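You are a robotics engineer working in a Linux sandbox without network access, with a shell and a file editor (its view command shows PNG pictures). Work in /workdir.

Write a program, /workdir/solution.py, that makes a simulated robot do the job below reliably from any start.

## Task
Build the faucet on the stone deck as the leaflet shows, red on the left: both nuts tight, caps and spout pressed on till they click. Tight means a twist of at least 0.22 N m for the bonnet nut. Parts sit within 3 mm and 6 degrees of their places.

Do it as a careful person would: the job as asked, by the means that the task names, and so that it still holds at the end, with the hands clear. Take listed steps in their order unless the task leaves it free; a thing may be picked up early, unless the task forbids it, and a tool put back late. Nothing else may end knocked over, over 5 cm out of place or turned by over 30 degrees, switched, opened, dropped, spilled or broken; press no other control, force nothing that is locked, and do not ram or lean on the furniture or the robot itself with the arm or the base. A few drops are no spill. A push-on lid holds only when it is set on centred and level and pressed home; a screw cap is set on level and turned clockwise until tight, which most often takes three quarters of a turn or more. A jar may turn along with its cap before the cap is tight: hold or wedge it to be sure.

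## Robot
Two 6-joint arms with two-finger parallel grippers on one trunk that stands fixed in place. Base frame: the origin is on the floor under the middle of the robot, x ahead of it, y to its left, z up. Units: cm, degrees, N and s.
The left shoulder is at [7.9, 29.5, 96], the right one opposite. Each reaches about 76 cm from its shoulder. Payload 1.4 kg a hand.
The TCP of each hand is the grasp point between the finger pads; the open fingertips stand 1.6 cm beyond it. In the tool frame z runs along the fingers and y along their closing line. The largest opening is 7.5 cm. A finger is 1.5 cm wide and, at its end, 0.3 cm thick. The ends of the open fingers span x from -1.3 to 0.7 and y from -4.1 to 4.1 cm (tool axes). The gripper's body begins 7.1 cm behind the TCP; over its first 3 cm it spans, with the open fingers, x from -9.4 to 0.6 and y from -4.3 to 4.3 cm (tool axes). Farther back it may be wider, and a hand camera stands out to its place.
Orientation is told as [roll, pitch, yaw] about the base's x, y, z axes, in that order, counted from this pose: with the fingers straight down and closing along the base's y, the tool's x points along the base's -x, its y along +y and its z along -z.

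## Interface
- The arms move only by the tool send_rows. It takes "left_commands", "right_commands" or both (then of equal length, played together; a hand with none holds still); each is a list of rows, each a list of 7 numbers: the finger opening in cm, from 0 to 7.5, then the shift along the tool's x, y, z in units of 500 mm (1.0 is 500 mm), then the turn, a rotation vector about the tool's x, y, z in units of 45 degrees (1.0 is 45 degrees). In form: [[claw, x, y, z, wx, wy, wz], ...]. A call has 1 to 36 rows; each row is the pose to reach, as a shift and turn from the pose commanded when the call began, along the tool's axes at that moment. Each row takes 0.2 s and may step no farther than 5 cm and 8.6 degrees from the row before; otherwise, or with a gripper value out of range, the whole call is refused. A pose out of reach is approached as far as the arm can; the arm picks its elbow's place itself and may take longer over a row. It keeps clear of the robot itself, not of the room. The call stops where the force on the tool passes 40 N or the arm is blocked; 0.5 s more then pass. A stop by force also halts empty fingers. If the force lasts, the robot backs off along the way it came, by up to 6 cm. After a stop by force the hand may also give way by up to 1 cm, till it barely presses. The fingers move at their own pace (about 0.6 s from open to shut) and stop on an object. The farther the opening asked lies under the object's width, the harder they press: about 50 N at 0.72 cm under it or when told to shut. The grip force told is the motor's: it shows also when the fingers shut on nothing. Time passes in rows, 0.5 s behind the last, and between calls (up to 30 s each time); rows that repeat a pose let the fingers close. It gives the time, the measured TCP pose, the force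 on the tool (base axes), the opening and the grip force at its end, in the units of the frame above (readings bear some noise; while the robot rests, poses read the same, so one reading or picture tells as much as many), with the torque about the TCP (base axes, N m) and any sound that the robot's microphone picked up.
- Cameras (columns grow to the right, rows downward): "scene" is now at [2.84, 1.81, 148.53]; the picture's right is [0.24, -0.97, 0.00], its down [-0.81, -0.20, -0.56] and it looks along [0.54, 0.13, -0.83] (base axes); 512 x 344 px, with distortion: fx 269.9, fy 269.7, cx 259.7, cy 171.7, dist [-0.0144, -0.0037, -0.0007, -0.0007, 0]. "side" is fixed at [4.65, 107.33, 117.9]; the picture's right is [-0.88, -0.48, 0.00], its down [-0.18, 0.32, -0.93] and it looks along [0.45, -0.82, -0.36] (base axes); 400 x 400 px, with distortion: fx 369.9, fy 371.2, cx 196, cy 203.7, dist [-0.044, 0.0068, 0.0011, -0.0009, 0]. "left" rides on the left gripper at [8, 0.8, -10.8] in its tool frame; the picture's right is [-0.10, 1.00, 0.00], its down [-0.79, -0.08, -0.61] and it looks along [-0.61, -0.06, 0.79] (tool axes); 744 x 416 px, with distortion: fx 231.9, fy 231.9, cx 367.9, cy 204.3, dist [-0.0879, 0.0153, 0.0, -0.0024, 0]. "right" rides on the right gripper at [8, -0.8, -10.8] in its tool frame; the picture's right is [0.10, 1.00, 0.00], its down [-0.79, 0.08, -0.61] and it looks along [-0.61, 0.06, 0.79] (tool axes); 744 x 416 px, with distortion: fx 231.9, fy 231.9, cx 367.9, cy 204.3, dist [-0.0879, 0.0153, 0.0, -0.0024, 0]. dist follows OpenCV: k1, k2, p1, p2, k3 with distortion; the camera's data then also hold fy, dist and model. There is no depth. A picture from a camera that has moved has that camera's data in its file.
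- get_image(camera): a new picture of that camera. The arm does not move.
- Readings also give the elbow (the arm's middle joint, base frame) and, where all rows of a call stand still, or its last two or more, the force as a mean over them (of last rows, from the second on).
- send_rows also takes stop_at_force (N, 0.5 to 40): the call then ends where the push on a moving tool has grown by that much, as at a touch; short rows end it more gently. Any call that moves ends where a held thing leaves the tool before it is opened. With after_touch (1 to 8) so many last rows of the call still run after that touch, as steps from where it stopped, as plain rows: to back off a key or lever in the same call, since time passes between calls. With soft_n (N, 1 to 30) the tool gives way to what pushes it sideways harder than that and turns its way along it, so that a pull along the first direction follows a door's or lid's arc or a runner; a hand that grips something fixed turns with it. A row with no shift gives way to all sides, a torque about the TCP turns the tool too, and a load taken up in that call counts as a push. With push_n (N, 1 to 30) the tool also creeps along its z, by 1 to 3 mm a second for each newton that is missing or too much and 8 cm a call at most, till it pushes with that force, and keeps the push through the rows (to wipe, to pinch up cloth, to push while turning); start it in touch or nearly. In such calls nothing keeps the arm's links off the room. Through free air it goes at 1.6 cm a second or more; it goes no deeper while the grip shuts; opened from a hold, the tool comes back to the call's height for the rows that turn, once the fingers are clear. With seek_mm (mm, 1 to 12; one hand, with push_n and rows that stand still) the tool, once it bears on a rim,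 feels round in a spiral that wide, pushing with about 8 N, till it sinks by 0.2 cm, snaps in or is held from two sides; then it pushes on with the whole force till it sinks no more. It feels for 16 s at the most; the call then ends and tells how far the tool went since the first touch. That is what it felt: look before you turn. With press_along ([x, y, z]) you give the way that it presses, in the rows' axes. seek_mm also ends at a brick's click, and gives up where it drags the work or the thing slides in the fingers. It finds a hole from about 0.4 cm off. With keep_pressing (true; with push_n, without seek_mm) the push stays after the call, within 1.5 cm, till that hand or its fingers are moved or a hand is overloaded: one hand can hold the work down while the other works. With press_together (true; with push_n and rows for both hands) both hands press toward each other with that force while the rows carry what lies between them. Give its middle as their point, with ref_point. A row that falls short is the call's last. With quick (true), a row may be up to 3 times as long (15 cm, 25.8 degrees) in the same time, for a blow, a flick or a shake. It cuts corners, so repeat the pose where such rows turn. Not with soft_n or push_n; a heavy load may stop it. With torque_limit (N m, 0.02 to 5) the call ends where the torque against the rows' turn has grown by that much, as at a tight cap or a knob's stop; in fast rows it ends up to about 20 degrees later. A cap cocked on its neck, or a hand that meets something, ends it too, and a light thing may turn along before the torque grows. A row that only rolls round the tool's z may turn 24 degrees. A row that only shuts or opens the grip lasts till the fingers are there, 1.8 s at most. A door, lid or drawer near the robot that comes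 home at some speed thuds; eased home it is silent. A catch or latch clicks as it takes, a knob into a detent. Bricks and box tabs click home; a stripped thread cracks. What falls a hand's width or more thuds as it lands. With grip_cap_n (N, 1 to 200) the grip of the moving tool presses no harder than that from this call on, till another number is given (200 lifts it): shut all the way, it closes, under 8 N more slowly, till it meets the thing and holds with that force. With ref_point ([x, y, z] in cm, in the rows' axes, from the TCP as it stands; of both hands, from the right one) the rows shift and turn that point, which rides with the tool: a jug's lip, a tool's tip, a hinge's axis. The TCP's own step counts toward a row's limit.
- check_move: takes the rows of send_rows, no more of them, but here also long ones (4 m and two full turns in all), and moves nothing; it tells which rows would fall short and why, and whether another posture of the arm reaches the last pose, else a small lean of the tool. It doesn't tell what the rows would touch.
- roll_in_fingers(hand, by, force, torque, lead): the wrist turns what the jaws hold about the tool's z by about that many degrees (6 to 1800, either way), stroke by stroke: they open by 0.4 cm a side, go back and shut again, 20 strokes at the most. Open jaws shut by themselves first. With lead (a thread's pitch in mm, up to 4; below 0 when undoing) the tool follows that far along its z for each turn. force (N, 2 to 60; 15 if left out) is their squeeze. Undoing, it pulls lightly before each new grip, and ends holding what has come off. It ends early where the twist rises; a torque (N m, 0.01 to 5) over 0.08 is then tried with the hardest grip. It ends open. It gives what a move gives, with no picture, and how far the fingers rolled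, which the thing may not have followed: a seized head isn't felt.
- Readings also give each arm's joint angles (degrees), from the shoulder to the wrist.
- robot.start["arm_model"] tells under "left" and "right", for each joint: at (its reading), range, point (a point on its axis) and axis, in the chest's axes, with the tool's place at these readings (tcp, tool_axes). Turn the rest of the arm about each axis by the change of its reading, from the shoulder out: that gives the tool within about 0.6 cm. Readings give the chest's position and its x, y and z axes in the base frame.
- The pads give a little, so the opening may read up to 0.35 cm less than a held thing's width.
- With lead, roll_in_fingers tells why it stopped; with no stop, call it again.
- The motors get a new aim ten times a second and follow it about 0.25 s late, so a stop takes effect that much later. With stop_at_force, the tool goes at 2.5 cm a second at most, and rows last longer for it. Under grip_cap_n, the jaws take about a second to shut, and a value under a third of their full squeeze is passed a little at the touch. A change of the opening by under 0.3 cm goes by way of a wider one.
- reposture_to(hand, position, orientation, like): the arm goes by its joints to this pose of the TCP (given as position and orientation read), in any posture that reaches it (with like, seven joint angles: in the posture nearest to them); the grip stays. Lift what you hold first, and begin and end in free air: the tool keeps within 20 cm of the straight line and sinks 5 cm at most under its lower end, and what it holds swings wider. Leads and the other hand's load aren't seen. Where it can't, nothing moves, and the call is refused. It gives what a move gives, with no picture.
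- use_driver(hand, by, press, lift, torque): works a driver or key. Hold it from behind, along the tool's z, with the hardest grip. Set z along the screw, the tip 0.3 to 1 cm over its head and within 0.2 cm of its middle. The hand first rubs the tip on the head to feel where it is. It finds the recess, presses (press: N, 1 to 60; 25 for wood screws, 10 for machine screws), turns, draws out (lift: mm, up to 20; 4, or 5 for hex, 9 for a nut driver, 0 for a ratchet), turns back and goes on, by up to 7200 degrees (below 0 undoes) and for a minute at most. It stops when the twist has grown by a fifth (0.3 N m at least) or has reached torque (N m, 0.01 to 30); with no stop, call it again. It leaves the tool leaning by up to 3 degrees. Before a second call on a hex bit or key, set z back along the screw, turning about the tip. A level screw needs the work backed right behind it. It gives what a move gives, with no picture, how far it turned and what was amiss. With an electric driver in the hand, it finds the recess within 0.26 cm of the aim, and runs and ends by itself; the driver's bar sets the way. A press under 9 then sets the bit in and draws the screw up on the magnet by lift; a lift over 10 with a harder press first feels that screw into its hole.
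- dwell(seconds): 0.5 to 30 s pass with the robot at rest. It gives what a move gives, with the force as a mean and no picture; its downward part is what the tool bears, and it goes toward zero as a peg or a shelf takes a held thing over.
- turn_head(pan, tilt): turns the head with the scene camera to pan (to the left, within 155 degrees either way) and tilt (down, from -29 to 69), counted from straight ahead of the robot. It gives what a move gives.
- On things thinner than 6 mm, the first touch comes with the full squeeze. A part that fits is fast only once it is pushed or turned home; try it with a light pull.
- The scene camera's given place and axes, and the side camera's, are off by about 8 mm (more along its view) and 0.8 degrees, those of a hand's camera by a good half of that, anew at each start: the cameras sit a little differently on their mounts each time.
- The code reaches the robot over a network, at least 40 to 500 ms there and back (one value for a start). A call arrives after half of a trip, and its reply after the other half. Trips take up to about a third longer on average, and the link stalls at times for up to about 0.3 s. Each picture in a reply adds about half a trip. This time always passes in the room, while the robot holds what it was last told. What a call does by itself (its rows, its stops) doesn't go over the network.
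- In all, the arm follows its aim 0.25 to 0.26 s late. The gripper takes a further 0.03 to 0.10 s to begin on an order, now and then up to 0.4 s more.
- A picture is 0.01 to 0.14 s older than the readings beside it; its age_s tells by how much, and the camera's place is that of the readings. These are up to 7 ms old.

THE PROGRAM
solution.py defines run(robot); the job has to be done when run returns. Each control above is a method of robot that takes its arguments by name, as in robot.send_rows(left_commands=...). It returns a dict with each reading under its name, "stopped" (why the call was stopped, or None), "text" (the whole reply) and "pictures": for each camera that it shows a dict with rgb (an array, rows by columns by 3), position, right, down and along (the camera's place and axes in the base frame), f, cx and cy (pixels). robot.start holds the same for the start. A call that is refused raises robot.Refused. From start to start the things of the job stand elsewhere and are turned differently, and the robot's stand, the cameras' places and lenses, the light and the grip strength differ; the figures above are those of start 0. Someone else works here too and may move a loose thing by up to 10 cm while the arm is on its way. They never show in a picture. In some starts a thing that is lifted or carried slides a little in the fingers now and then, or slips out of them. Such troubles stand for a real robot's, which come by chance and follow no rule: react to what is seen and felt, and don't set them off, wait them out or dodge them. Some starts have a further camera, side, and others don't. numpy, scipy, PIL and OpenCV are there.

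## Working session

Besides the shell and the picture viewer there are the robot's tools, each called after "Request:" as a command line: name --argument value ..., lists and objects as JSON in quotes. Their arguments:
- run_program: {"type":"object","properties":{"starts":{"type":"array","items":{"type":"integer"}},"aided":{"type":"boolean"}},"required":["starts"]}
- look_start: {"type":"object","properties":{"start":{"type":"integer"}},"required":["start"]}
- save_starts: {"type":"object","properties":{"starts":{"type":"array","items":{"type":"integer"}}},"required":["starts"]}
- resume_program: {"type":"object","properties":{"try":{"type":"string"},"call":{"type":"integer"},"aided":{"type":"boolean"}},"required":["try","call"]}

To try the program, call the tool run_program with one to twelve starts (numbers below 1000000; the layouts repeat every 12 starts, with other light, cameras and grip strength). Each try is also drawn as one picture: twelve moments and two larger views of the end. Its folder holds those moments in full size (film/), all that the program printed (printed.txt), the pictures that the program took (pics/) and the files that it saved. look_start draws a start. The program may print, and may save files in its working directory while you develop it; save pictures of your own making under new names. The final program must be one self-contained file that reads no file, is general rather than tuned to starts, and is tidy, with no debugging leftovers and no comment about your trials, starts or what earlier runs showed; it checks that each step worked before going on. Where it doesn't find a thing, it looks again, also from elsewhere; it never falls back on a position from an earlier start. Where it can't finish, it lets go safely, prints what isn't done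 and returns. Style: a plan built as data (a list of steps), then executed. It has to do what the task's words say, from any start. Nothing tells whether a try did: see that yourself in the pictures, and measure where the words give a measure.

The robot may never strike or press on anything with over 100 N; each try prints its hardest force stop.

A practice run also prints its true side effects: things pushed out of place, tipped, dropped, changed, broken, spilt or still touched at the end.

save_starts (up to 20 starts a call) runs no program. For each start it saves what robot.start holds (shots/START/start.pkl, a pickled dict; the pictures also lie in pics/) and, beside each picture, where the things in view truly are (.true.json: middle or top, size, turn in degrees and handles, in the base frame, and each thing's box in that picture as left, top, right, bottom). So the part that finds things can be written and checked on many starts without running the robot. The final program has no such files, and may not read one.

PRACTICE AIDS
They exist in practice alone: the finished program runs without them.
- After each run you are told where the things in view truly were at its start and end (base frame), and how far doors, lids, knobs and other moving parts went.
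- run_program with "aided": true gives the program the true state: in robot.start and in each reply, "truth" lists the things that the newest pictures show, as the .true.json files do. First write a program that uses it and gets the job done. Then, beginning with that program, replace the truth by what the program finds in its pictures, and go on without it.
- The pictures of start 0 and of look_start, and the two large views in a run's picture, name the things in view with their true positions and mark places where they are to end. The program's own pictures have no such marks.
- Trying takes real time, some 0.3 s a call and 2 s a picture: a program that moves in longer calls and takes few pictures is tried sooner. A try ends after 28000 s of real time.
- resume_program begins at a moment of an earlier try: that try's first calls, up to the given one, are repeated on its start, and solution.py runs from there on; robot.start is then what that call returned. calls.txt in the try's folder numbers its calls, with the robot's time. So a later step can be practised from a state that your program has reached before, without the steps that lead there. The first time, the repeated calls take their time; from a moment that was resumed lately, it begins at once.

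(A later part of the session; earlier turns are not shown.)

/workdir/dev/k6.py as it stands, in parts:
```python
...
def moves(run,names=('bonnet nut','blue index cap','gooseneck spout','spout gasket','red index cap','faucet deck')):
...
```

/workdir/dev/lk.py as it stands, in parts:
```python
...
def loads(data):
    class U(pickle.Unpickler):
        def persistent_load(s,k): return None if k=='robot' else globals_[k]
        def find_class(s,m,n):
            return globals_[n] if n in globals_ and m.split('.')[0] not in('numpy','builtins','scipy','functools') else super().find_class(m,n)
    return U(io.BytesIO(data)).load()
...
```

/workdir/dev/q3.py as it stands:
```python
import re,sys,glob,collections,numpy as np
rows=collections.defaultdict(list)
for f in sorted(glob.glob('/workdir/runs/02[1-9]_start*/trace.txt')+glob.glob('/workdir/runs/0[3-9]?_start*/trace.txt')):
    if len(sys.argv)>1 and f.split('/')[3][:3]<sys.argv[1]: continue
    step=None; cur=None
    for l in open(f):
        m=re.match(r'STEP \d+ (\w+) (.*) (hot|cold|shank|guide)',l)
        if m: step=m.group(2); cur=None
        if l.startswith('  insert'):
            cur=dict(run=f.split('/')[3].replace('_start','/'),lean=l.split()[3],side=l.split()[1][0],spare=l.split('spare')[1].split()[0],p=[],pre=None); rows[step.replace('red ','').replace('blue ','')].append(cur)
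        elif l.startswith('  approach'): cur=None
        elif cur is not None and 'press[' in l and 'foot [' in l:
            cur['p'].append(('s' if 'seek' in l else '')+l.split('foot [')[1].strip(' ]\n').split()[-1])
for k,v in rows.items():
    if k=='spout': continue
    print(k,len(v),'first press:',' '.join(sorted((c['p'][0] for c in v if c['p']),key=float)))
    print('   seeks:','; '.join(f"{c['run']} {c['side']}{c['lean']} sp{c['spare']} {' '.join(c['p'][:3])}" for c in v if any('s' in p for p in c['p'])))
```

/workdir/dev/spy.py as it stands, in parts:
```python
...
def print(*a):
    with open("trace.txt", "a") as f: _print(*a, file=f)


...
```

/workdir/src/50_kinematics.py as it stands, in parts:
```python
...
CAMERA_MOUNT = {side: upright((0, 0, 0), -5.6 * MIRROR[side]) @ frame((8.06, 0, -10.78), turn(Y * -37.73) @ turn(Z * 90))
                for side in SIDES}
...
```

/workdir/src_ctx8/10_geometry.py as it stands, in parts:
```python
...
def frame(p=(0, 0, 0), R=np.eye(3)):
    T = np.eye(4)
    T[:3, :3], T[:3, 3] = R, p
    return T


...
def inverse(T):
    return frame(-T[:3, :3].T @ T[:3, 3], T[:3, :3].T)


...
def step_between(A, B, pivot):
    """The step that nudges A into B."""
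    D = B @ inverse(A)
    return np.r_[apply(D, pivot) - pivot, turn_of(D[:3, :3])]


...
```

```bash
cd /workdir && cat src/30_things.py && cat dev/spy.py && cat dev/build.sh
```

```text
# ----------------------------------------------------------------------------------------------
# The things of the job. Each stands on its own origin with its axis along z.
# The deck's x runs to its back, its y to its left as seen from the front.
# ----------------------------------------------------------------------------------------------

BENCH_Z = 74.0
SLAB_HALF, SLAB_TOP = np.array([6.45, 15.95]), 6.6
POSTS = {"hot": (-1.0, 10.2), "cold": (-1.0, -10.2), "shank": (-1.0, 0.0), "guide": (3.8, 0.0)}
TRAY_HALF, TRAY_FLOOR, TRAY_RIM = np.array([16.0, 11.85]), 0.4, 1.0


def on_post(post, height):
    return frame((*POSTS[post], SLAB_TOP + height))


def deck():
    valve = lathe((0, 2.1, 1.4, 1.4, BRASS, "fh", 1.0))
    return (box((*-SLAB_HALF, SLAB_TOP - 1.9), (*SLAB_HALF, SLAB_TOP - 0.05), shown=True) + painted(SLAB_HALF, SLAB_TOP, WHITE)
            + box((-6, 11.5, 0), (6, 15.5, 4.6)) + box((-6, -15.5, 0), (6, -11.5, 4.6))
            + valve.moved(on_post("hot", 0)) + valve.moved(on_post("cold", 0))
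            + lathe((0, 5.55, 0.8, 0.8, BRASS, "f"), (5.55, 5.8, 0.8, 0.55, BARE, "h")).moved(on_post("shank", 0))
            + lathe((0, 3.1, 0.83, 0.83, BARE, "fh")).moved(on_post("guide", 0)))


def tray():
    """Only its rim: the floor counts as a part of the bench."""
    rims = []
    for yaw, (ahead, aside) in zip((0, 90, 180, 270), [TRAY_HALF, TRAY_HALF[::-1]] * 2):
        corners = list(itertools.product((ahead - 0.35, ahead), (0.5 - aside, aside - 0.5), (0, TRAY_RIM)))
        rims.append(block(apply(upright((0, 0, 0), yaw), corners), [(4, 6), (5, 7)]))
    return joined(rims) + painted(TRAY_HALF, TRAY_FLOOR, SKY)


def cartridge(colour):
    return lathe((0, 0.45, 0.98, 0.98, BARE, "f"), (0.45, 2.14, 0.98, 0.98, BARE, "f"), (2.14, 2.38, 1.31, 1.31, BARE, "fh"),
                 (2.38, 4.8, 0.8, 0.8, colour, "fh"), (4.8, 7.72, 0.43, 0.43, BRASS, "h"))


def index_cap(colour):
    return lathe((0, 0.85, 1.095, 1.095, BARE, "f"), (0.85, 1.2, 1.095, 1.095, BARE, "f"), (1.2, 1.46, 1.095, 0.89, colour, "h"))


def cross_handle():
    arm = lathe((1.0, 2.9, 0.49, 0.49, BARE, ""), (2.9, 3.23, 0.68, 0.68, BARE, "f"), (3.23, 3.36, 0.68, 0.57, BARE, "h"))
    arm = arm.moved(frame(Z * 1.35, turn(Y * 90))) + Shape(marks=[(x, 0, 2.18 if x < 1 else 1.85, WHITE) for x in (0.8, 1.8, 2.5)])
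    return lathe((0, 2.17, 1.16, 1.16, STEEL, "fh", 0.44)) + joined([arm.moved(upright(0, yaw)) for yaw in (0, 90, 180, 270)])


SPOUT_ARC = 4.17
AT_OUTLET = frame((-2 * SPOUT_ARC, 0, 0))


def spout():
    arc = [(SPOUT_ARC * (math.cos(a) - 1), 0, 8.77 + SPOUT_ARC * math.sin(a)) for a in np.linspace(0, np.pi, 11)]
    return (lathe((0, 3.9, 1.41, 1.41, BARE, "fh")) + tube([(0, 0, 3.9)] + arc, 1.06)
            + lathe((7.3, 8.9, 1.12, 1.12, BARE, "fh")).moved(AT_OUTLET))


@dataclass(frozen=True)
class Grip:
    """The fingers close across a part's axis, leaning from it."""
    tip: float  # how high over its foot their tips go
    width: float
    cost: float = 0.0  # how much less sure this is than the part's best grip
    spins: tuple = ()  # the only ways that the hand may be turned about the part's axis
    short: float = 0.0  # how far short of that axis the pads close
    lean: float = 0.0
    bite: float = 0.0  # for a fallen part: how far the tips pass its axis, which they do at the height tip

    @property
    def opening(self):
        return min(self.width + 1.8, FULLY_OPEN)

    @cached_property
    def pose(self):
        R = leaning(0, self.lean)
        if self.bite:
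            return frame(Z * self.tip - R @ (FINGER_END - Z * self.bite), R)
        return frame((-self.short, 0, self.tip + (R @ (PAD - FINGERTIP))[2]) - R @ PAD, R)


UPRIGHT = np.eye(4)


def upside_down(height):
    return frame(Z * height, turn(X * 180))


def on_its_side(middle, radius, slope=0.0, spin=0.0):
    return frame(Z * radius, turn(Y * (90 - slope))) @ upright(-Z * middle, spin)


@dataclass(frozen=True, eq=False)
class Kind:
    name: str
    shape: Shape
    height: float
    radius: float
    plain: float  # how well its shape matches a clear picture of it, with all its paints
    faint: float  # the least match that tells it from the background, with its fast paints alone
    grips: tuple = ()
    period: float = 0.0  # the turn that leaves it looking the same, or 0 if it is round
    stand: Shape = Shape()  # what it rests on or in till it is first taken
    raised: float = 0.0  # how high that stand holds it
    sunk: float = 0.0  # how far it has to rise to be free of that stand
    squeeze: float = 200.0  # the hardest grip that it takes, in N
    hollow: bool = False  # whether a fingertip finds a hold in its top
    rests: tuple = (UPRIGHT,)  # its poses over a floor that it has fallen on
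    waists: tuple = ()  # where it can be gripped then
    tilts: tuple = ()  # tilts from which it drops back on its foot

    @property
    def large(self):
        return self.radius > 5

    @property
    def has_stand(self):
        return len(self.stand.cones) > 0


SQUARELY = 0, 90, 180, 270
DECK = Kind("deck", deck(), 12.4, 6.5, 0.75, 0.42, period=360)
TRAY = Kind("tray", tray(), TRAY_RIM, 11.0, 0.7, 0.35, period=180)
RING = Kind("empty holder", lathe((0, 1.0, 1.6, 1.6, DARK, "fh", 1.09)), 1.0, 1.6, 0.8, 0.45)
RED_CARTRIDGE = Kind("red cartridge", cartridge(RED), 7.72, 1.3, 0.58, 0.38, (Grip(2.8, 1.6), Grip(5.4, 0.86, 1.5)),
                     rests=(UPRIGHT, on_its_side(3.86, 1.55, 8.5), on_its_side(3.86, 1.06, -9.3)),
                     waists=(Grip(3.8, 1.6), Grip(6.3, 0.86, 1.0)))
BLUE_CARTRIDGE = replace(RED_CARTRIDGE, name="blue cartridge", shape=cartridge(BLUE))
NUT = Kind("bonnet nut", lathe((0, 1.78, 1.845, 1.845, BRASS, "fh", 0.89)), 1.78, 1.85, 0.8, 0.45,
           (Grip(0.45, 3.65), Grip(0.85, 3.65, 2.0)), hollow=True,
           rests=(UPRIGHT, on_its_side(0.89, 1.845)), waists=(Grip(0.89, 3.65),), tilts=(22, 42))
TALL_BASE = Kind("tall base", lathe((0, 1.15, 2.72, 2.37, BARE, "f"), (1.15, 3.28, 2.37, 2.37, BARE, "h"),
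                                    (3.28, 4.68, 2.37, 1.36, STEEL, "h", 0.89)), 4.68, 2.72, 0.8, 0.34,
                 (Grip(1.35, 4.74), Grip(2.3, 4.74, 1.5), Grip(2.3, 4.74, 3.0, short=0.5)), hollow=True,
                 rests=(UPRIGHT, on_its_side(2.34, 2.46, -6), upside_down(4.68)), waists=(Grip(2.3, 4.74),), tilts=(18, 32))
HANDLE = Kind("cross handle", cross_handle(), 2.17, 2.4, 0.5, 0.24,
              (Grip(0.45, 6.72, 0.0, SQUARELY), Grip(1.15, 6.72, 3.0, SQUARELY)), period=90,
              rests=(UPRIGHT, upside_down(2.17)), waists=(Grip(1.35, 6.72, 0.0, SQUARELY),), tilts=(45, 65))
RED_CAP = Kind("red index cap", index_cap(RED), 1.46, 1.1, 0.75, 0.43, (Grip(0.35, 2.19), Grip(0.72, 2.19, 3.0)),
               rests=(UPRIGHT, on_its_side(0.73, 1.095), upside_down(1.46)), waists=(Grip(0.7, 2.19),), tilts=(20, 38))
BLUE_CAP = replace(RED_CAP, name="blue index cap", shape=index_cap(BLUE))
GASKET = Kind("gasket", lathe((0, 0.5, 2.75, 2.75, DARK, "fh", 0.835)), 0.5, 2.75, 0.8, 0.42,
              (Grip(-0.45, 5.45), Grip(0.02, 5.45, 5.0)),
              stand=lathe((-0.9, 0, 2.0, 2.0, BARE, "")), raised=0.9, squeeze=12.0)
LOW_BASE = Kind("low base", lathe((0, 1.2, 2.69, 2.69, BARE, "fh"), (1.2, 2.1, 2.69, 1.79, STEEL, "h", 0.83)),
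                2.1, 2.69, 0.8, 0.34, (Grip(0.3, 5.3), Grip(0.72, 5.3, 3.0), Grip(0.6, 5.3, 4.5, short=0.45)), hollow=True,
                rests=(UPRIGHT, on_its_side(1.05, 2.69), upside_down(2.1)), waists=(Grip(0.6, 5.3),), tilts=(35, 60))
ROD = Kind("lift rod", lathe((0, 9.4, 0.3, 0.3, BARE, "h")), 9.4, 1.16, 0.55, 0.38,
           (Grip(4.5, 0.6), Grip(6.5, 0.6, 0.3), Grip(7.8, 0.6, 2.0)), stand=lathe((0, 2.5, 1.16, 1.16, DARK, "fh")), sunk=2.5,
           rests=(on_its_side(4.7, 0.3),), waists=(Grip(5.6, 0.6), Grip(7.6, 0.6, 0.3)))
ROD_CAP = Kind("white rod cap", lathe((0, 1.04, 0.78, 0.78, BARE, "f"), (1.04, 1.98, 0.87, 0.87, WHITE, "f"),
                                      (1.98, 2.2, 0.87, 0.55, WHITE, "h")), 2.2, 0.87, 0.68, 0.23, (Grip(0.75, 1.7),),
               rests=(UPRIGHT, on_its_side(1.1, 0.87, 3)), waists=(Grip(1.4, 1.7),), tilts=(14, 25))
SPOUT = Kind("spout", spout(), 14.0, 1.41, 0.55, 0.27,
             (Grip(4.2, 2.12), Grip(8.8, 2.12, 0.5, (0,), 0.15), Grip(8.8, 2.12, 0.5, (180,), -0.15),
              Grip(10.6, 2.12, 2.0, (0,), 1.1), Grip(10.6, 2.12, 2.0, (180,), -1.1)), period=360,
             stand=lathe((0, 7.3, 1.0, 1.0, DARK, "f")).moved(AT_OUTLET) + lathe((0, 3.1, 0.75, 0.75, BARE, "")), sunk=3.5,
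             rests=(on_its_side(7, 1.3, -2, 90), on_its_side(7, 1.3, -2, -90)), waists=(Grip(5.8, 2.12), Grip(8.0, 2.12)))
PARTS = (RED_CARTRIDGE, BLUE_CARTRIDGE, NUT, NUT, TALL_BASE, TALL_BASE, HANDLE, HANDLE, RED_CAP, BLUE_CAP,
         GASKET, LOW_BASE, ROD, ROD_CAP, SPOUT)


import pickle, time, os, io, traceback
np.set_printoptions(precision=2, suppress=True, linewidth=250)
TRUE_NAME = {'deck': 'faucet deck', 'tall base': 'tall handle base', 'gasket': 'spout gasket', 'low base': 'low spout base', 'spout': 'gooseneck spout'}
RESUME = None
ONLY = None
_print = print
def print(*a):
    with open("trace.txt", "a") as f: _print(*a, file=f)


class Spy:
    def __init__(self, robot):
        self._r, self.start, self.Refused, self.calls, self.truth, self.time, self.log, self.looks = robot, robot.start, robot.Refused, 0, None, 0, [], []
    def __getattr__(self, name):
        if name.startswith("__"): raise AttributeError(name)
        f = getattr(self._r, name)
        def call(**kw):
            self.calls += 1
            try: r = f(**kw)
            except self.Refused as e: print(f"    [{self.calls}] REFUSED {name}: {e}"[:200]); raise
            self.time = r.get("time", self.time)
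            if name == "get_image": self.truth, self.pic = r.get("truth"), r["pictures"][kw["camera"]]
            else:
                self.last = r
                ex = [l for l in r["text"].split("\n") if l and not l.startswith(("left", "right", "chest", "head", "time", "stops so"))]
                if ex: print(f"    [{self.calls}]", " | ".join(ex)[:260])
            return r
        return call


def true_of(w, thing):
    sc = w.scene; c = apply(sc.pose(thing), (-4.05 if thing.kind is SPOUT else 0, 0, thing.kind.height / 2))
    ts = [t for t in w.robot.truth or [] if t["name"] == TRUE_NAME.get(thing.kind.name, thing.kind.name)]
    return (min(ts, key=lambda t: norm(np.array(t["centre"]) - c)) if ts else None), c


def gauge(w):
    t, c = true_of(w, w.scene.deck)
    if t: w.true_deck = upright((*t["centre"][:2], 74), t["yaw"] + 90)
    return w.true_deck @ inverse(w.scene.pose(w.scene.deck)) if hasattr(w, "true_deck") else np.eye(4)


def tell(w, thing):
    t, c = true_of(w, thing)
    if not t: return "(no truth)"
    G = gauge(w); e = apply(G, c) - t["centre"]; s = f"err {e} tilt {t['tilt']}/{angle_between(w.scene.pose(thing)[:3, 2], Z):.0f}"
    if thing.kind.period: s += f" yawerr {wrap(heading((G @ w.scene.pose(thing))[:3, 0]) - t['yaw'] - 90, thing.kind.period):.0f}"
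    if thing.holder is not None and hasattr(w, "true_deck"):
        s += f" deckpos {apply(inverse(w.true_deck), t['centre'])[:2]} foot {t['foot_top_z'][0] - 74 - SLAB_TOP:.1f}"
        if thing.kind.period: s += f" yaw {wrap(t['yaw'] + 90 - heading(w.true_deck[:3, 0]), thing.kind.period):.0f}"
    return s


def patch(cls, name):
    def deco(f):
        old = getattr(cls, name)
        setattr(cls, name, lambda self, *a, **k: f(old, self, *a, **k))
    return deco

SCORES = []
@patch(Scene, "match")
def _(old, self, shot, thing, *a, **k):
    r = old(self, shot, thing, *a, **k); SCORES.append((thing, r[0].score, r[0].share)); return r


class Keeper(pickle.Pickler):
    def persistent_id(self, obj):
        if isinstance(obj, Spy): return "robot"
        if isinstance(obj, (type, Kind)) and getattr(obj, "__module__", "") == Kind.__module__ or isinstance(obj, Kind):
            for k, v in globals().items():
                if v is obj: return k

def dumps(obj):
    f = io.BytesIO(); Keeper(f).dump(obj); return f.getvalue()

def loads(data, robot=None):
    u = pickle.Unpickler(io.BytesIO(data)); u.persistent_load = lambda k: robot if k == "robot" else globals()[k]; return u.load()


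@patch(Worker, "look")
def _(old, self, arm, *things):
    SCORES.clear(); view = arm.look()
    os.makedirs("looks", exist_ok=True)
    pic = dict(self.robot.pic); pic["rgb"] = cv2.imencode(".png", pic["rgb"][..., ::-1])[1]
    leg, self.leg = self.leg, None
    open(f"looks/{self.robot.calls:04d}.pkl", "wb").write(dumps(dict(pic=pic, worker=self, side=arm.side, things=things, truth=self.robot.truth)))
    self.leg = leg; arm.look = lambda: view; SEEN.clear()
    try: shot = old(self, arm, *things)
    finally: del arm.look
    if things:
        main = things[-1]; sc = lambda t: "/".join(f"{s:.2f}"[1:] for th, s, sh in SCORES if th is t)
        print(f"    look[{self.robot.calls}]", " ".join(f"{''.join(x[0] for x in t.kind.name.split())}:{'FT'[int(SEEN[t])]}{sc(t)}" for t in things if SEEN.get(t) is not None), tell(self, main) if self.scene.known([main]) else "")
    return shot

SEEN = {}
@patch(Scene, "observe")
def _(old, self, shot, thing, *a, **k):
    SEEN[thing] = old(self, shot, thing, *a, **k); return SEEN[thing]

@patch(Fitter, "search")
def _(old, self, thing, post):
    n = self.robot.calls
    try: old(self, thing, post)
    finally:
        ts = [(t["centre"], t["tilt"]) for t in self.robot.truth or [] if t["name"] == TRUE_NAME.get(thing.kind.name, thing.kind.name)]
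        print(f"  searched[{n}] {thing.kind.name}: truth {ts}", (self.scene.foot(thing), "fitted" * thing.fitted, tell(self, thing)) if self.scene.known([thing]) else "NOT FOUND")

@patch(Worker, "drag")
def _(old, self, thing, hook, slide):
    print(f"  drag {thing.kind.name} at {self.scene.foot(thing)} {hook} {slide}"); return old(self, thing, hook, slide)

DROPS = {}
@patch(Worker, "pick_up")
def _(old, self, thing, hold):
    old(self, thing, hold); arm = thing.holder; start = int(os.getcwd().split("start")[-1])
    for drop in DROPS.get(start, []):
        if drop[0] is thing.kind:
            DROPS[start].remove(drop); print("  FORCED DROP", drop[1:])
            hand = arm.hand().pose; spot = min(free_spots(self.scene, thing), key=lambda p: norm(p - hand[:3, 3]) + 50 * (p[2] > 78) * (len(drop) < 4))
            goal = swung(hand, turn(hand[:3, 1] * drop[2]), hand[:3, 3]); goal[:3, 3] = spot + Z * drop[1]
            self.travel(arm, within_reach(arm.side, goal, 2)); arm.grip(7.5); self.checked(arm, arm.grip(0.0))

def hold_text(h, T):
    H = h.hand(T); return f"{h.side} lean {h.grip.lean} tip {h.grip.tip}{f' bite {h.grip.bite}' * bool(h.grip.bite)} off {wrap(hand_yaw(H) - heading(outward(h.side, T[:3, 3]))):.0f} spare {solve(h.side, H)[1]:.1f}{' head-on' * h.head_on}"

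@patch(Worker, "approach")
def _(old, self, thing, hold):
    print(f"  approach {thing.kind.name} at {self.scene.foot(thing)}", hold_text(hold, self.scene.pose(thing))); return old(self, thing, hold)

@patch(Worker, "creep")
def _(old, self, arm, miss, way, backs):
    n = self.robot.calls; old(self, arm, miss, way, backs); print(f"    crept in {self.robot.calls - n}, miss", miss() + way * backs[-1])

@patch(Worker, "shut")
def _(old, self, arm, thing):
    try: old(self, arm, thing)
    finally: print(f"    shut gap {arm.gap} force {self.robot.last[arm.side + '_gripper_force']}")

@patch(Worker, "set_down")
def _(old, self, arm, hold, pose, rest):
    print(f"  set_down at {pose[:3, 3]} tilt {angle_between(pose[:3, 2], Z):.0f}", hold_text(hold, pose)); return old(self, arm, hold, pose, rest)

@patch(Fitter, "insert")
def _(old, self, arm, hold, post):
    print(f"  insert", hold_text(hold, self.on_axis(self.held(arm).kind, post, SEATS[self.held(arm).kind].height))); return old(self, arm, hold, post)

@patch(Fitter, "slip_on")
def _(old, self, arm, hold, post):
    print(f"  slip_on", hold_text(hold, self.on_axis(self.held(arm).kind, post, SEATS[self.held(arm).kind].height))); return old(self, arm, hold, post)

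@patch(Arm, "align")
def _(old, self, goal, pivot, rise, *a, **o):
    before = step_between(self.hand().pose, goal, pivot); r = old(self, goal, pivot, rise, *a, **o)
    print(f"    align[{self.robot.calls}] {o.get('push_n', '')} rise {rise:.2f} {before[:2]}{before[3:].round(0)} -> {step_between(self.hand().pose, goal, pivot).round(1)} F {self.force}")
    return r

@patch(Fitter, "swing")
def _(old, self, arm, pose, angle, **o):
    r = old(self, arm, pose, angle, **o)
    if o: print(f"    swung to {wrap(hand_yaw(arm.hand().pose) - hand_yaw(self.holds[arm].hand(pose))):.0f} of {angle:.0f} F {arm.force} T {arm.torque} gap {arm.gap}")
    return r

@patch(Arm, "press")
def _(old, self, force, rows, *a, **o):
    r = old(self, force, rows, *a, **o); w = self.robot.worker; th = w.held(self)
    print(f"    press[{self.robot.calls}] {force} {o or ''} F {self.force} gap {self.gap}", "foot", apply(inverse(w.scene.pose(w.scene.deck)), w.scene.foot(th)) - Z * SLAB_TOP if th else "")
    return r

@patch(Arm, "play")
def _(old, self, aims, **o):
    lost = self.aim_lost; r = old(self, aims, **o)
    self.robot.log.append(dict(call=self.robot.calls, side=self.side, aim=aims[-1], lost=lost, read=self.read, F=self.force, T=self.torque, gap=self.gap, o=o, n=len(aims), stopped=r, t=self.robot.time))
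    return r

@patch(Worker, "survey")
def _(old, self, things):
    try: old(self, things)
    finally:
        sc = self.scene; print("  surveyed, missing:", [t.kind.name for t in sc.things if not sc.known([t])])
        if self.robot.truth and sc.known([sc.deck]):
            G = gauge(self); print("  off:", [(t.kind.name, round(norm(apply(G, c) - tr["centre"]), 1)) for t in sc.known(sc.parts) for tr, c in [true_of(self, t)] if tr and norm(apply(G, c) - tr["centre"]) > 0.7])


def checkpoint(fitter, index):
    fitter.leg = None; open(f"state_{index}.pkl", "wb").write(dumps((fitter, fitter.robot.calls))); pickle.dump(fitter.robot.log, open("moves.pkl", "wb"))


def run(robot):
    spy = Spy(robot); first = 0; start = int(os.getcwd().split("start")[-1])
    if RESUME:
        fitter, spy.calls = loads(open(f"/workdir/runs/{RESUME[0]}/state_{RESUME[1]}.pkl", "rb").read(), spy); first = RESUME[1]
    else: fitter = Fitter(spy)
    spy.worker = fitter; failed = []
    try:
        for index, step in enumerate(PLAN):
            if index < first or ONLY and not ONLY(start, index, step): continue
            checkpoint(fitter, index); print(f"STEP {index} {describe(step)} call {spy.calls} t {spy.time} cpu {time.process_time():.0f}")
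            if step[1:] and step[1:] in [PLAN[i][1:] for i in failed]: continue
            try: ok = carry_out(fitter, step)
            except Exception: print(traceback.format_exc()); ok = False
            if not ok:
                failed.append(index); print("FAILED", index)
                if len(failed) > 2 or index == 0: break
                with contextlib.suppress(Mishap): fitter.recover()
                if not carry_out(fitter, ("stand_clear",)): break
        carry_out(fitter, ("stand_clear",))
    except Exception: print(traceback.format_exc()); failed.append("crash")
    with contextlib.suppress(Exception): print("CLICKED", [p for p in POSTS if fitter.clicked(p)])
    checkpoint(fitter, "end"); print("END", failed, f"calls {spy.calls} t {spy.time} cpu {time.process_time():.0f}"); _print("END", failed, f"calls {spy.calls} t {spy.time} cpu {time.process_time():.0f}")
#!/bin/bash
# usage: dev/build.sh extra.py ...   -> solution.py
cd /workdir && cat src/*.py "$@" > solution.py && python3 -m py_compile solution.py && wc -l solution.py
```

```bash
cd /workdir && grep -n -A32 "^STEP 25" runs/024_start38/trace.txt | cut -c1-220 | head -60; echo; grep -n -A26 "^STEP 13" runs/024_start37/trace.txt | cut -c1-220
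```

```text
247:STEP 25 fit gasket shank call 506 t 956.6 cpu 88
248-  approach gasket at [58.39 56.75 75.12] left lean 41 tip -0.45 off -3 spare 7.4
249-    look[510] t:T.95 eh:T.95 g:T.88 err [-0.08 -0.1   0.04] tilt 0/1
250-    look[512] g:T.81 err [-0.06 -0.07  0.03] tilt 0/1
251-    crept in 4, miss [ 0.   -0.04  0.02]
252-    shut gap 5.4 force 10.8
253-    look[519] g:T.77 err [ 0.2  -0.05  0.15] tilt 0/1 deckpos [ 4.2 41. ] foot -1.9
254-  insert left lean 41 tip -0.45 off 9 spare 16.3
255-    look[523] d:T.83 g:T.79 err [ 0.1  -0.02 -0.07] tilt 0/1 deckpos [-1.  -0.1] foot 9.4
256-    look[525] d:T.81 g:T.80 err [ 0.16 -0.05 -0.06] tilt 0/1 deckpos [-1.  -0.1] foot 7.3
257-    crept in 3, miss [-0.02 -0.06  0.02]
258-    look[529] d:T.83 g:T.78 err [ 0.16  0.04 -0.1 ] tilt 0/1 deckpos [-0.9 -0.2] foot 6.1
259-    crept in 2, miss [-0.07 -0.   -0.12]
260-    press[532] 4  F [-3.3  1.4  7.6] gap 5.29 foot [-0.71  0.17  4.85]
261-    look[537] d:T.75/.74 g:F.25 err [-0.2   0.   -2.68] tilt 38/1 deckpos [-0.8  0. ] foot 2.9
262-STEP 26 press_home gasket shank call 537 t 1006.6 cpu 90
263-  approach gasket at [53.18 15.91 82.95] left lean 36 tip -0.45 off 1 spare 13.7
264-    look[539] d:T.69/.70 t:T.90 tb:T.43 tb:T.41 ch:T.33/.34 ch:T.29/.29 ric:T.81 bic:T.53 g:F.18 err [-0.2   0.   -2.68] tilt 38/1 deckpos [-0.8  0. ] foot 2.9
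265-    look[541] g:T.46 err [-0.18  0.03  0.67] tilt 38/1 deckpos [-0.8  0. ] foot 2.9
266-press_home gasket shank: the gasket has moved
267-  approach gasket at [53.23 15.94 86.29] left lean 36 tip -0.45 off 2 spare 12.5
268-    look[545] d:T.86 t:T.85 tb:T.41 tb:T.42 ch:T.34/.34 ch:T.30/.30 ric:T.91 bic:T.77 g:F.16 err [-0.18  0.03  0.67] tilt 38/1 deckpos [-0.8  0. ] foot 2.9
269-    look[547] g:F.26 err [-0.18  0.03  0.67] tilt 38/1 deckpos [-0.8  0. ] foot 2.9
270-    crept in 5, miss [-0.02  0.02  0.09]
271-    shut gap 3.29 force 7.3
272-press_home gasket shank: the fingers missed the gasket
273-  surveyed, missing: ['gasket']
274-  off: []
275-  searched[555] gasket: truth [([54.2, 16.0, 86.0], 42)] NOT FOUND
276-press_home gasket shank: cannot find the gasket
277-  surveyed, missing: ['gasket']
278-  off: []
279-  searched[607] gasket: truth [([54.2, 16.0, 86.0], 42)] NOT FOUND

140:STEP 13 fit tall base cold call 298 t 652.0 cpu 50
141-  drag tall base at [75.76 -4.02 73.9 ] Hook(side='right', lean=74, roll=-50, aside=-7, past=0.4) [-1.68 -8.98  0.  ]
142-    look[303] d:T.57/.60 t:T.58/.57 eh:T.69/.85 tb:T.82 err [-0.09  0.08  0.1 ] tilt 0/1
143-    look[305] tb:T.42/.44 err [-0.04  0.1   0.07] tilt 0/1
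144-    crept in 3, miss [ 0.03 -0.01  0.1 ]
145-    press[309] 2  F [-8.9 -4.   7. ] gap 0.0 foot 
146-  searched[312] tall base: truth [([61.0, 24.8, 82.9], 0), ([76.0, -6.3, 76.3], 0)] NOT FOUND
147-fit tall base cold: the right hand has no clear way
148-  searched[312] tall base: truth [([61.0, 24.8, 82.9], 0), ([76.0, -6.3, 76.3], 0)] NOT FOUND
149-fit tall base cold: the right hand has no clear way
150-  searched[312] tall base: truth [([61.0, 24.8, 82.9], 0), ([76.0, -6.3, 76.3], 0)] NOT FOUND
151-fit tall base cold: the right hand has no clear way
152-  searched[312] tall base: truth [([61.0, 24.8, 82.9], 0), ([76.0, -6.3, 76.3], 0)] NOT FOUND
153-fit tall base cold: the right hand has no clear way
154-  searched[312] tall base: truth [([61.0, 24.8, 82.9], 0), ([76.0, -6.3, 76.3], 0)] NOT FOUND
155-fit tall base cold: the right hand has no clear way
156-  searched[312] tall base: truth [([61.0, 24.8, 82.9], 0), ([76.0, -6.3, 76.3], 0)] NOT FOUND
157-fit tall base cold: the right hand has no clear way
158-  searched[312] tall base: truth [([61.0, 24.8, 82.9], 0), ([76.0, -6.3, 76.3], 0)] NOT FOUND
159-fit tall base cold: the right hand has no clear way
160-  searched[312] tall base: truth [([61.0, 24.8, 82.9], 0), ([76.0, -6.3, 76.3], 0)] NOT FOUND
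161-fit tall base cold: the right hand has no clear way
162-FAILED 13
163-stand_clear: the right hand has no clear way
164-stand_clear: the right hand has no clear way
165-stand_clear: the right hand has no clear way
166-stand_clear: the right hand has no clear way
```

```bash
cd /workdir && cat src/50_kinematics.py | sed -n 1,145p; cat dev/k2.py dev/k5.py dev/q11.py
```

```text
# ----------------------------------------------------------------------------------------------
# The arms' build: six joints from the shoulder to the wrist.
# ----------------------------------------------------------------------------------------------

SIDES = ("left", "right")
OTHER = {"left": "right", "right": "left"}
MIRROR = {"left": -1.0, "right": 1.0}
SHOULDER = {"left": np.array([6.0, 30.0, 96.0]), "right": np.array([6.0, -30.0, 96.0])}
SHOULDER_ARM, UPPER_ARM, FOREARM, WRIST, ELBOW_KINK = 2.0, 26.4, 25.225, 7.4, 13.755
WRIST_IN_TOOL, LINK_RADIUS = np.array([-4.4, 0.0, -16.63]), 4.0
JOINT_RANGE = np.array([[-148, 173], [-88, 118], [ELBOW_KINK, 155], [-88, 88], [2, 178], [-118, 118]])
LEAST_SPARE = 0.55  # with less reach left over, the elbow may snap through
FINGERS_DOWN = np.diag([-1.0, 1.0, -1.0])
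FINGERTIP, FINGER_END, PAD = np.array([(0.7, 0.0, 1.6), (0.1, 0.0, 1.6), (0.0, 0.0, 0.7)])
CAMERA_MOUNT = {side: upright((0, 0, 0), -5.6 * MIRROR[side]) @ frame((8.06, 0, -10.78), turn(Y * -37.73) @ turn(Z * 90))
                for side in SIDES}


def leaning(yaw, lean):
    """The tool's axes with the fingers closing level and leaning from straight down toward yaw."""
    return turn(Z * yaw) @ turn(Y * -lean) @ FINGERS_DOWN


def forward(side, q):
    """The tool's pose, and a point and the axis of each joint."""
    mirror = MIRROR[side]
    swing, lift, elbow, pitch, splay, roll = np.radians(q)
    out = np.array([math.cos(mirror * swing), math.sin(mirror * swing), 0.0])
    across = np.array([-out[1], out[0], 0.0])
    slopes = lift + np.array([0, elbow - math.radians(ELBOW_KINK), elbow + pitch, elbow + pitch + math.pi / 2])
    upper, fore, wrist, under = np.outer(np.sin(slopes), out) + np.outer(np.cos(slopes), Z)
    points = np.cumsum([SHOULDER[side], SHOULDER_ARM * out, UPPER_ARM * upper, FOREARM * fore, WRIST * wrist, 0 * Z], axis=0)
    z = wrist * math.sin(splay) + across * mirror * math.cos(splay)
    x = under * math.cos(roll) + cross(z, under) * mirror * math.sin(roll)
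    R = np.c_[x, cross(z, x), z]
    return frame(points[-1] - R @ WRIST_IN_TOOL, R), points, np.array([mirror * Z, across, across, across, mirror * under, mirror * z])


def solve(side, poses):
    """The joint angles for a pose, or for each of many, and the reach that is left over there."""
    mirror, x, z = MIRROR[side], poses[..., :3, 0], poses[..., :3, 2]
    centre = poses[..., :3, :3] @ WRIST_IN_TOOL + poses[..., :3, 3] - SHOULDER[side]
    out = unit(centre * (1, 1, 0))
    slope = np.arctan2(dot(z, out), z[..., 2]) % (2 * np.pi)
    ahead, up = dot(centre, out) - SHOULDER_ARM - WRIST * np.sin(slope), centre[..., 2] - WRIST * np.cos(slope)
    span = np.hypot(ahead, up)
    bend = np.arccos(np.clip((span ** 2 - UPPER_ARM ** 2 - FOREARM ** 2) / (2 * UPPER_ARM * FOREARM), -1, 1))
    lift = np.arctan2(ahead, up) - np.arctan2(FOREARM * np.sin(bend), UPPER_ARM + FOREARM * np.cos(bend))
    elbow = bend + math.radians(ELBOW_KINK)
    under = out * np.cos(slope)[..., None] - Z * np.sin(slope)[..., None]
    q = (mirror * np.arctan2(out[..., 1], out[..., 0]), lift, elbow, slope - lift - elbow,
         np.arccos(np.clip(mirror * cross(out, z)[..., 2], -1, 1)), mirror * np.arctan2(dot(cross(under, x), z), dot(under, x)))
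    return np.degrees(np.stack(q, axis=-1)), UPPER_ARM + FOREARM - span


def leeway(q):
    """How far the joints are from the ends of their ranges."""
    return np.minimum(q - JOINT_RANGE[:, 0], JOINT_RANGE[:, 1] - q).min(-1)


def links(side, poses):
    """For each of these poses of the hand: points along the arm, from the wrist to halfway up the forearm."""
    _, lift, elbow, pitch, _, _ = np.radians(solve(side, poses)[0]).T[..., None]
    centre = poses[:, :3, :3] @ WRIST_IN_TOOL + poses[:, :3, 3]
    wrist, fore = (outward(side, centre) * np.sin(slope) + Z * np.cos(slope)
                   for slope in (lift + elbow + pitch, lift + elbow - math.radians(ELBOW_KINK)))
    return np.stack([centre - WRIST / 2 * wrist] + [centre - WRIST * wrist - up * fore for up in (0, 4.5, 9, 13.5)], axis=1)


def strain(side, poses):
    """How ill a pose suits the arm: endless if it is beyond its reach or its joints' ranges."""
    q, spare = solve(side, poses)
    fits = (spare > 0.8) & (leeway(q) > 7) & (abs(q[..., 4] - 90) < 65)
    return np.where(fits, 6 / np.maximum(spare, 0.1) + ((q[..., 4] - 90) / 50) ** 2 + (q[..., 5] / 100) ** 2, np.inf)


def outward(side, point):
    return unit((point - SHOULDER[side]) * (1, 1, 0))


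def within_reach(side, pose, spare=2.0):
    """The pose, drawn in toward the shoulder as far as it must be."""
    while norm((pose[:3, 3] - SHOULDER[side])[:2]) > 15:
        q, left_over = solve(side, pose)
        if left_over >= spare and q[3] < JOINT_RANGE[3, 1] - 3:
            break
        pose = shifted(pose, -0.3 * outward(side, pose[:3, 3]))
    return pose


def polar(side, bearing, radius, height, lean):
    return frame(SHOULDER[side] * (1, 1, 0) + turn(Z * bearing) @ (radius, 0, height), leaning(bearing, lean))


def hand_yaw(pose):
    return heading(cross(pose[:3, 1], Z))


def gravity_load(points, axes):
    """Roughly the torque of the arm's own weight on each joint, as a share of the most it bears."""
    masses = np.array([(points[1] + points[2]) / 2, (points[2] + points[3]) / 2, points[3], points[4]])
    weights = np.array([1.0, 1.0, 0.5, 1.0]) * (np.arange(6)[:, None] <= np.array([1, 2, 3, 5]))
    torques = np.einsum("jm,jmi,ji->j", weights, cross(masses - points[:, None], -Z), axes)
    return torques / np.array([1, 120, 60, 10, 10, 10])


# A finger's sections in the tool frame: z, its back in x, its inner and outer face in y.
FINGER_SECTIONS = [(1.35, -0.48, 0.0, 0.24), (0.05, -1.62, 0.0, 0.47), (-1.05, -2.34, 0.0, 0.66),
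                   (-4.65, -5.95, 0.31, 2.14), (-7.1, -8.8, 0.31, 2.6)]
HAND_CORNERS = np.array([(x, sign * y, z) for x, y, z in ((0.1, 0.5, 1.6), (-9.4, 4.3, -7.1), (10, 1.2, -11)) for sign in (1, -1)])
PALM = box((-9.4, -4.3, -10.1), (0.6, 4.3, -7.1))
BEHIND_PALM = tube([(-4.4, 0, -10), (-4.4, 0, -20)], LINK_RADIUS) + tube([(0, 0, -11.6), (10.5, 0, -11.6)], 2.0)


@lru_cache(64)
def fingers(gap):
    corners = np.array([[(0.66, outer, z), (back, inner, z), (0.66, inner, z), (back, (inner + outer) / 2, z)]
                        for z, back, inner, outer in FINGER_SECTIONS]).reshape(-1, 3)
    end = np.r_[corners[:12], [(x, y, 1.6) for x in (-0.2, 0.35) for y in (0, 0.2)]]
    parts = (end, [(0, 2), (0, 4), (1, 5), (4, 8), (5, 9)]), (corners[8:16], [(0, 4), (1, 5)]), (corners[12:], [])
    return joined([block((points + (0, gap / 2, 0)) * (1, side, 1), lines) for side in (1, -1) for points, lines in parts])


def chain(a, b):
    """Balls (x, y, z, radius) from a to b, close enough to stand for a rod."""
    a, b = np.array(a, float), np.array(b, float)
    return np.linspace(a, b, math.ceil(norm(b[:3] - a[:3]) / max(0.45, (a[3] + b[3]) / 2)) + 1)


@lru_cache(64)
def hand_balls(side, *gaps):
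    """Balls that fill the hand, its camera and the wrist, with the fingers at each of these openings."""
    rods = []
    for z, back, inner, outer in FINGER_SECTIONS:
        r = (outer - inner) / 2
        rods.append([(0.66 - r, inner + r, z, r), (back / 2, inner + 0.8 * r, z, 0.8 * r), (back + r / 2, inner + r / 2, z, r / 2)])
    finger = np.vstack([chain(*ends) for near, far in zip(rods, rods[1:]) for ends in zip(near, far)]
                       + [chain((-0.15, 0.1, 1.5, 0.1), (0.3, 0.1, 1.5, 0.1))])
    balls = [(finger + (0, gap / 2, 0, 0)) * (1, sign, 1, 1) for gap in gaps for sign in (1, -1)]
    balls += [chain((x, -2.8, -8.6, 1.9), (x, 2.8, -8.6, 1.9)) for x in np.linspace(-7.9, -0.9, 4)]
    cube = apply(CAMERA_MOUNT[side], list(itertools.product((-1.0, 0, 1.0), (-1.0, 1.0), (-2.3, -0.3))))
    return np.vstack(balls + [np.c_[cube, np.full(len(cube), 0.45)], chain((0, 0, -11.6, 1.0), (8.8, 0, -11.6, 1.0)),
                              chain((-4.4, 0, -11, 3.5), (-4.4, 0, -19, LINK_RADIUS))])
from lk import *
from p1 import desc
def state(run,i): return loads(open(f'/workdir/runs/{run}/state_{i}.pkl','rb').read())[0]
if __name__=='__main__':
    w=state('021_start8',15); sc=w.scene
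    for t in sc.known(): print(t.kind.name, sc.foot(t), round(heading(sc.pose(t)[:3,0])))
    th=w.part(HANDLE,'hot'); print(sc.foot(th))
    s=Site(sc,th,grips_for(th),sc.pose(th),True)
    for i in np.argwhere(np.isfinite(s.costs)):
        i=tuple(i); c=s.costs[i]; h=s.examine(i); 
        balls=hand_balls(h.side,h.grip.width,h.grip.opening); poses=np.array([h.hand(s.pose,b) for b in (0,1,2.2,3.6,5.2,7)])
        room,height=clearances(s.others,h.side,poses,balls); k=np.unravel_index(room.argmin(),room.shape)
        print(desc(h,s.pose),f'{c:.1f} {s.costs[i]:.1f} room {room.min():.2f} ball {balls[k[1]]} h {height.min():.2f}')
from k2 import *
for run,i,kind,post in [('021_start8',15,HANDLE,'hot'),('021_start1',13,TALL_BASE,'cold'),('021_start11',13,TALL_BASE,'cold'),('021_start11',27,LOW_BASE,'shank')]:
    w=state(run,i); sc=w.scene; th=w.part(kind,post); t0=time.process_time(); seat=SEATS[kind]; goal=w.on_axis(kind,post,seat.height),seat.entry+1-seat.height
    leg=plan_leg(sc,th,sc.pose(th),*goal)
    print(run,kind.name,sc.foot(th),leg and (leg.cost,leg.take.grip,desc(leg.take,sc.pose(th))), None if leg else plan_drag(sc,th,*goal),f'{time.process_time()-t0:.0f}s',flush=True)
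from k2 import *
w=state('024_start37',13); sc=w.scene; th=w.part(TALL_BASE,'cold'); foot=sc.foot(th); grips=grips_for(th); others=sc.solids([th]); print(foot)
for x in (0,-0.5,-1,-1.5):
    for y in (0,-2,-4,-6,-8):
        s=Site(sc,th,grips,frame(foot+(x,y,0)),True); pre=s.costs.min(); h=examine_best(s)
        print(x,y,f'room {sc.room(foot+(x,y,0),others):.1f} pre {pre:.1f} cost {s.costs.min():.1f}',h and (desc(h,s.pose),h.grip.tip,h.grip.short))
top=foot+Z*4.68
for slide in ((-1.5,-0.5,0),(-1.5,-2.5,0),(-1.5,-4.5,0)):
    res=[]
    for hk in itertools.starmap(Hook,itertools.product(['right'],(61,65,69,74,79),(90,-90,50,-50,20,-20),range(-28,29,7),(0.4,0.0))):
        poses=np.array([shifted(hk.hand(top),st) for st in (Z*2,0*Z,np.array(slide)/2,np.array(slide))]); st=strain('right',poses).max()
        if st<np.inf: res.append((np.minimum(*clearances(others,'right',poses,hand_balls('right',0.0))).min(),st,hk))
    res.sort(key=lambda r:-r[0]); print(slide,[(round(r,1),round(s,1),h.lean,h.roll,h.aside,h.past) for r,s,h in res[:6]].__repr__().replace('np.float64',''))
```

```bash
cd /workdir && for s in 38 41; do awk '/^STEP 1[58] /{p=1} /^STEP (17|20) /{p=0} p' runs/024_start$s/trace.txt | grep -vE "crept|approach" | cut -c1-190 | grep -A14 "insert" | head -44; echo ----; done; python3 dev/q3.py 21 2>&1 | cut -c1-260 | head -30
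```

```text
  insert left lean 30 tip 0.45 off 5 spare 11.5
    look[343] d:T.78 rc:T.73 tb:T.45 ch:T.72 err [ 0.1  -0.04 -0.05] tilt 1/1 yawerr -0 deckpos [-0.7 10.4] foot 11.2 yaw 1
    look[345] d:T.75/.75 tb:T.49 ch:T.70 err [ 0.05 -0.03 -0.05] tilt 2/2 yawerr -0 deckpos [-1.  10.3] foot 8.9 yaw 1
    look[349] d:T.75/.75 tb:T.51 ch:T.70 err [0.07 0.02 0.04] tilt 2/2 yawerr 0 deckpos [-0.7 10. ] foot 7.8 yaw 0
    press[352] 8  F [-2.   1.2  9.3] gap 6.73 foot [-0.54 10.11  7.57]
    [353] the left tool went since the first touch: [0.7, -0.12, -0.5]
    press[353] 8 {'seek_mm': 4} F [6.5 0.1 8.1] gap 6.73 foot [0.25 9.9  7.03]
    look[358] d:T.72/.72 tb:T.42 ch:F.08/.08 err [-5.63  2.64  5.99] tilt 180/1 yawerr -18 deckpos [4.7 7.5] foot -0.0 yaw 18
STEP 16 press_home cross handle hot call 358 t 739.7 cpu 66
    look[360] d:T.74/.75 t:T.00 tb:T.40 ch:F.10/.12 err [-5.63  2.64  5.99] tilt 180/1 yawerr -18 deckpos [4.7 7.5] foot -0.0 yaw 18
    look[362] ch:F.09/.11 err [-5.63  2.64  5.99] tilt 180/1 yawerr -18 deckpos [4.7 7.5] foot -0.0 yaw 18
    shut gap 0.74 force 51.5
press_home cross handle hot: the fingers missed the cross handle
  searched[370] cross handle: truth [([59.7, 23.5, 81.7], 180), ([36.1, -8.5, 75.5], 3)] (array([65.46, 22.87, 74.04]), '', 'err [ 6.63 -0.49 -6.37] tilt 180/2 yawerr -20')
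press_home cross handle hot: the cross handle is out of reach
--
  insert left lean 30 tip 1.15 off 4 spare 11.4
    look[395] d:T.76 rc:T.71 tb:T.47 ch:T.61 err [ 0.17 -0.   -0.25] tilt 175/2 yawerr -0 deckpos [-1.1 10. ] foot 10.4 yaw 0
    look[397] d:T.73/.73 rc:T.52 tb:T.45 ch:T.60 err [ 0.19  0.03 -0.18] tilt 175/2 yawerr -0 deckpos [-1.2 10. ] foot 8.4 yaw 0
    look[402] d:T.73/.74 tb:T.52 ch:T.60 err [ 0.19 -0.03 -0.22] tilt 174/1 yawerr -0 deckpos [-0.8 10.1] foot 7.6 yaw 0
    press[405] 8  F [-3.4  0.6  9.7] gap 6.73 foot [-1.05 10.21  5.71]
    look[410] d:T.71/.73 tb:T.44 ch:T.29/.28 err [-0.06 -0.04 -0.51] tilt 180/1 yawerr -1 deckpos [-0.9 10.2] foot 4.8 yaw 0
STEP 18 fit cross handle cold call 410 t 819.2 cpu 79
    look[414] t:T.86 bic:T.69/.71 ch:T.75 err [ 0.11 -0.05  0.08] tilt 3/2 yawerr 1
    look[416] ch:T.76 err [ 0.11 -0.05  0.09] tilt 3/2 yawerr 1
    shut gap 6.73 force 50.6
    look[425] ch:T.77 err [ 0.28 -0.38  0.19] tilt 3/2 yawerr 1 deckpos [-19.  -24.4] foot -2.9 yaw 34
  insert left lean 36 tip 0.45 off 27 spare 7.7
    look[428] d:T.73/.75 bc:T.82 tb:T.41 ch:T.66 err [ 0.31  0.1  -0.04] tilt 2/2 yawerr 1 deckpos [ -1.2 -10.9] foot 11.1 yaw -2
    look[430] d:T.70/.71 bc:T.74 tb:T.39 ch:T.66 err [ 0.31  0.02 -0.08] tilt 2/2 yawerr 1 deckpos [ -1.3 -10.3] foot 9.0 yaw -2
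    look[434] d:T.70/.70 bc:T.71 tb:T.42 ch:T.65 err [ 0.23  0.08 -0.01] tilt 2/2 yawerr 0 deckpos [ -0.9 -10.3] foot 7.8 yaw -1
    press[437] 8  F [-1.7 -0.3 10.1] gap 6.73 foot [-0.95 -9.9   4.69]
    look[442] d:T.68/.71 tb:T.42 ch:T.33/.33 err [0.04 0.05 0.02] tilt 0/1 yawerr -0 deckpos [ -1.  -10.2] foot 4.8 yaw -1
STEP 19 press_home cross handle cold call 442 t 864.7 cpu 82
----
  insert left lean 45 tip 0.45 off -20 spare 8.4
    look[372] tb:T.42 ch:T.33/.33 err [-0.18  0.07  0.11] tilt 3/3 yawerr -1 deckpos [-1.08 10.46] foot 10.9 yaw 0
    look[374] rc:T.85 tb:T.41 ch:T.33/.33 err [-0.13  0.04  0.16] tilt 3/3 yawerr -2 deckpos [-1.11 10.33] foot 8.8 yaw 1
    look[380] rc:T.92 tb:T.39 ch:T.32/.33 err [-0.09  0.08  0.14] tilt 3/3 yawerr -2 deckpos [-1.26 10.59] foot 7.6 yaw 1
    press[385] 8  F [1.9 0.4 9.5] gap 6.72 foot [-1.32 11.14  7.62]
    [386] the left tool went since the first touch: [-0.58, -0.07, -0.88] | stopped in row 5 (left hand): it sank and bears again, or is held from two sides; the commanded pose is now the me
    press[386] 8 {'seek_mm': 4} F [-1.5  0.3  3.2] gap 6.72 foot [-0.96 10.84  6.87]
    look[391] tb:T.41 ch:T.12/.33 err [-0.12  0.19 -4.82] tilt 22/1 yawerr -14 deckpos [-0.99 10.51] foot 5.9 yaw -1
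STEP 16 press_home cross handle hot call 391 t 787.9 cpu 63
STEP 18 fit cross handle cold call 435 t 855.6 cpu 73
    look[439] d:T.79 t:T.88 lb:T.86 ch:T.67 err [ 0.04 -0.09  0.15] tilt 0/2 yawerr -1
    look[441] ch:T.69 err [ 0.05 -0.08  0.13] tilt 0/1 yawerr -1
    shut gap 6.73 force 59.0
    look[448] ch:T.71 err [ 0.1  -0.01  0.25] tilt 0/2 yawerr 0 deckpos [-24.31 -28.7 ] foot -2.7 yaw 24
  insert left lean 22 tip 0.45 off -31 spare 16.7
    look[451] d:T.47 bc:T.85 tb:T.45 ch:T.71 err [-0.03 -0.07  0.03] tilt 3/1 yawerr -0 deckpos [ -1.27 -10.2 ] foot 10.8 yaw 0
    look[453] d:T.50/.49 tb:T.42 ch:T.70 err [-0.09 -0.09 -0.01] tilt 2/1 yawerr -0 deckpos [ -1.13 -10.24] foot 8.8 yaw 0
    look[458] d:T.49/.49 tb:T.42 ch:T.70 err [-0.03 -0.09  0.02] tilt 3/1 yawerr -0 deckpos [ -1.13 -10.24] foot 7.5 yaw 0
    press[461] 8  F [-4.4 -1.2  5.8] gap 6.73 foot [ -1.04 -10.19   4.76]
    look[466] d:T.81 tb:T.40 ch:T.32/.33 err [ 0.02 -0.04 -0.07] tilt 0/0 yawerr -0 deckpos [ -1.05 -10.19] foot 4.8 yaw 0
STEP 19 press_home cross handle cold call 466 t 900.6 cpu 76
----
```

```bash
cd /workdir/dev && cat lk.py; ls q*.py; cat > r1.py <<'EOF'
from lk import *
import glob
for run in ('024_start38','024_start41'):
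    mv=pickle.load(open(f'/workdir/runs/{run}/moves.pkl','rb'))
    D={'left':[],'right':[]}
    for f in sorted(glob.glob(f'/workdir/runs/{run}/looks/*.pkl')):
        call=int(f[-8:-4]); d=loads(open(f,'rb').read())
        prev=[m for m in mv if m['call']==call-1 and m['side']==d['side']]
        if not prev: continue
        p=d['pic']; pose=frame(p['position'],np.c_[p['right'],p['down'],p['along']])
        M=inverse(prev[0]['read'])@pose
        D[d['side']].append(step_between(CAMERA_MOUNT[d['side']],M,M[:3,3]))
    for s,v in D.items():
        v=np.array(v); m=np.median(v,0); print(run,s,len(v),'median',m,'std',v.std(0),'max',abs(v-m).max(0))
EOF
python3 r1.py
```

```text
from lib import *
import io
def loads(data):
    class U(pickle.Unpickler):
        def persistent_load(s,k): return None if k=='robot' else globals_[k]
        def find_class(s,m,n):
            return globals_[n] if n in globals_ and m.split('.')[0] not in('numpy','builtins','scipy','functools') else super().find_class(m,n)
    return U(io.BytesIO(data)).load()
import lib; globals_=vars(lib)
def look(run,call):
    d=loads(open(f'/workdir/runs/{run}/looks/{call:04d}.pkl','rb').read())
    d['pic']['rgb']=cv2.imdecode(d['pic']['rgb'],1)[...,::-1]
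    w=d['worker']; arm=w.arms[d['side']]; d['shot']=Shot(View(d['pic']),arm,arm.q,arm.gap); d['arm']=arm
    return d
q1.py
q10.py
q11.py
q2.py
q3.py
q4.py
q5.py
q6.py
q7.py
q8.py
q9.py
024_start38 left 179 median [-0.18 -0.1   0.23  0.03 -0.06  0.02] std [0.04 0.03 0.03 0.04 0.06 0.03] max [0.1  0.12 0.09 0.11 0.31 0.19]
024_start38 right 45 median [-0.05 -0.05  0.01  0.02 -0.07  0.01] std [0.03 0.02 0.02 0.04 0.05 0.03] max [0.06 0.03 0.08 0.1  0.17 0.06]
024_start41 left 145 median [ 0.02  0.11 -0.01  0.05 -0.01  0.01] std [0.05 0.05 0.05 0.04 0.06 0.03] max [0.14 0.22 0.12 0.13 0.27 0.1 ]
024_start41 right 8 median [-0.    0.02 -0.05  0.07  0.03  0.  ] std [0.04 0.04 0.05 0.04 0.09 0.04] max [0.08 0.06 0.09 0.06 0.18 0.08]
```

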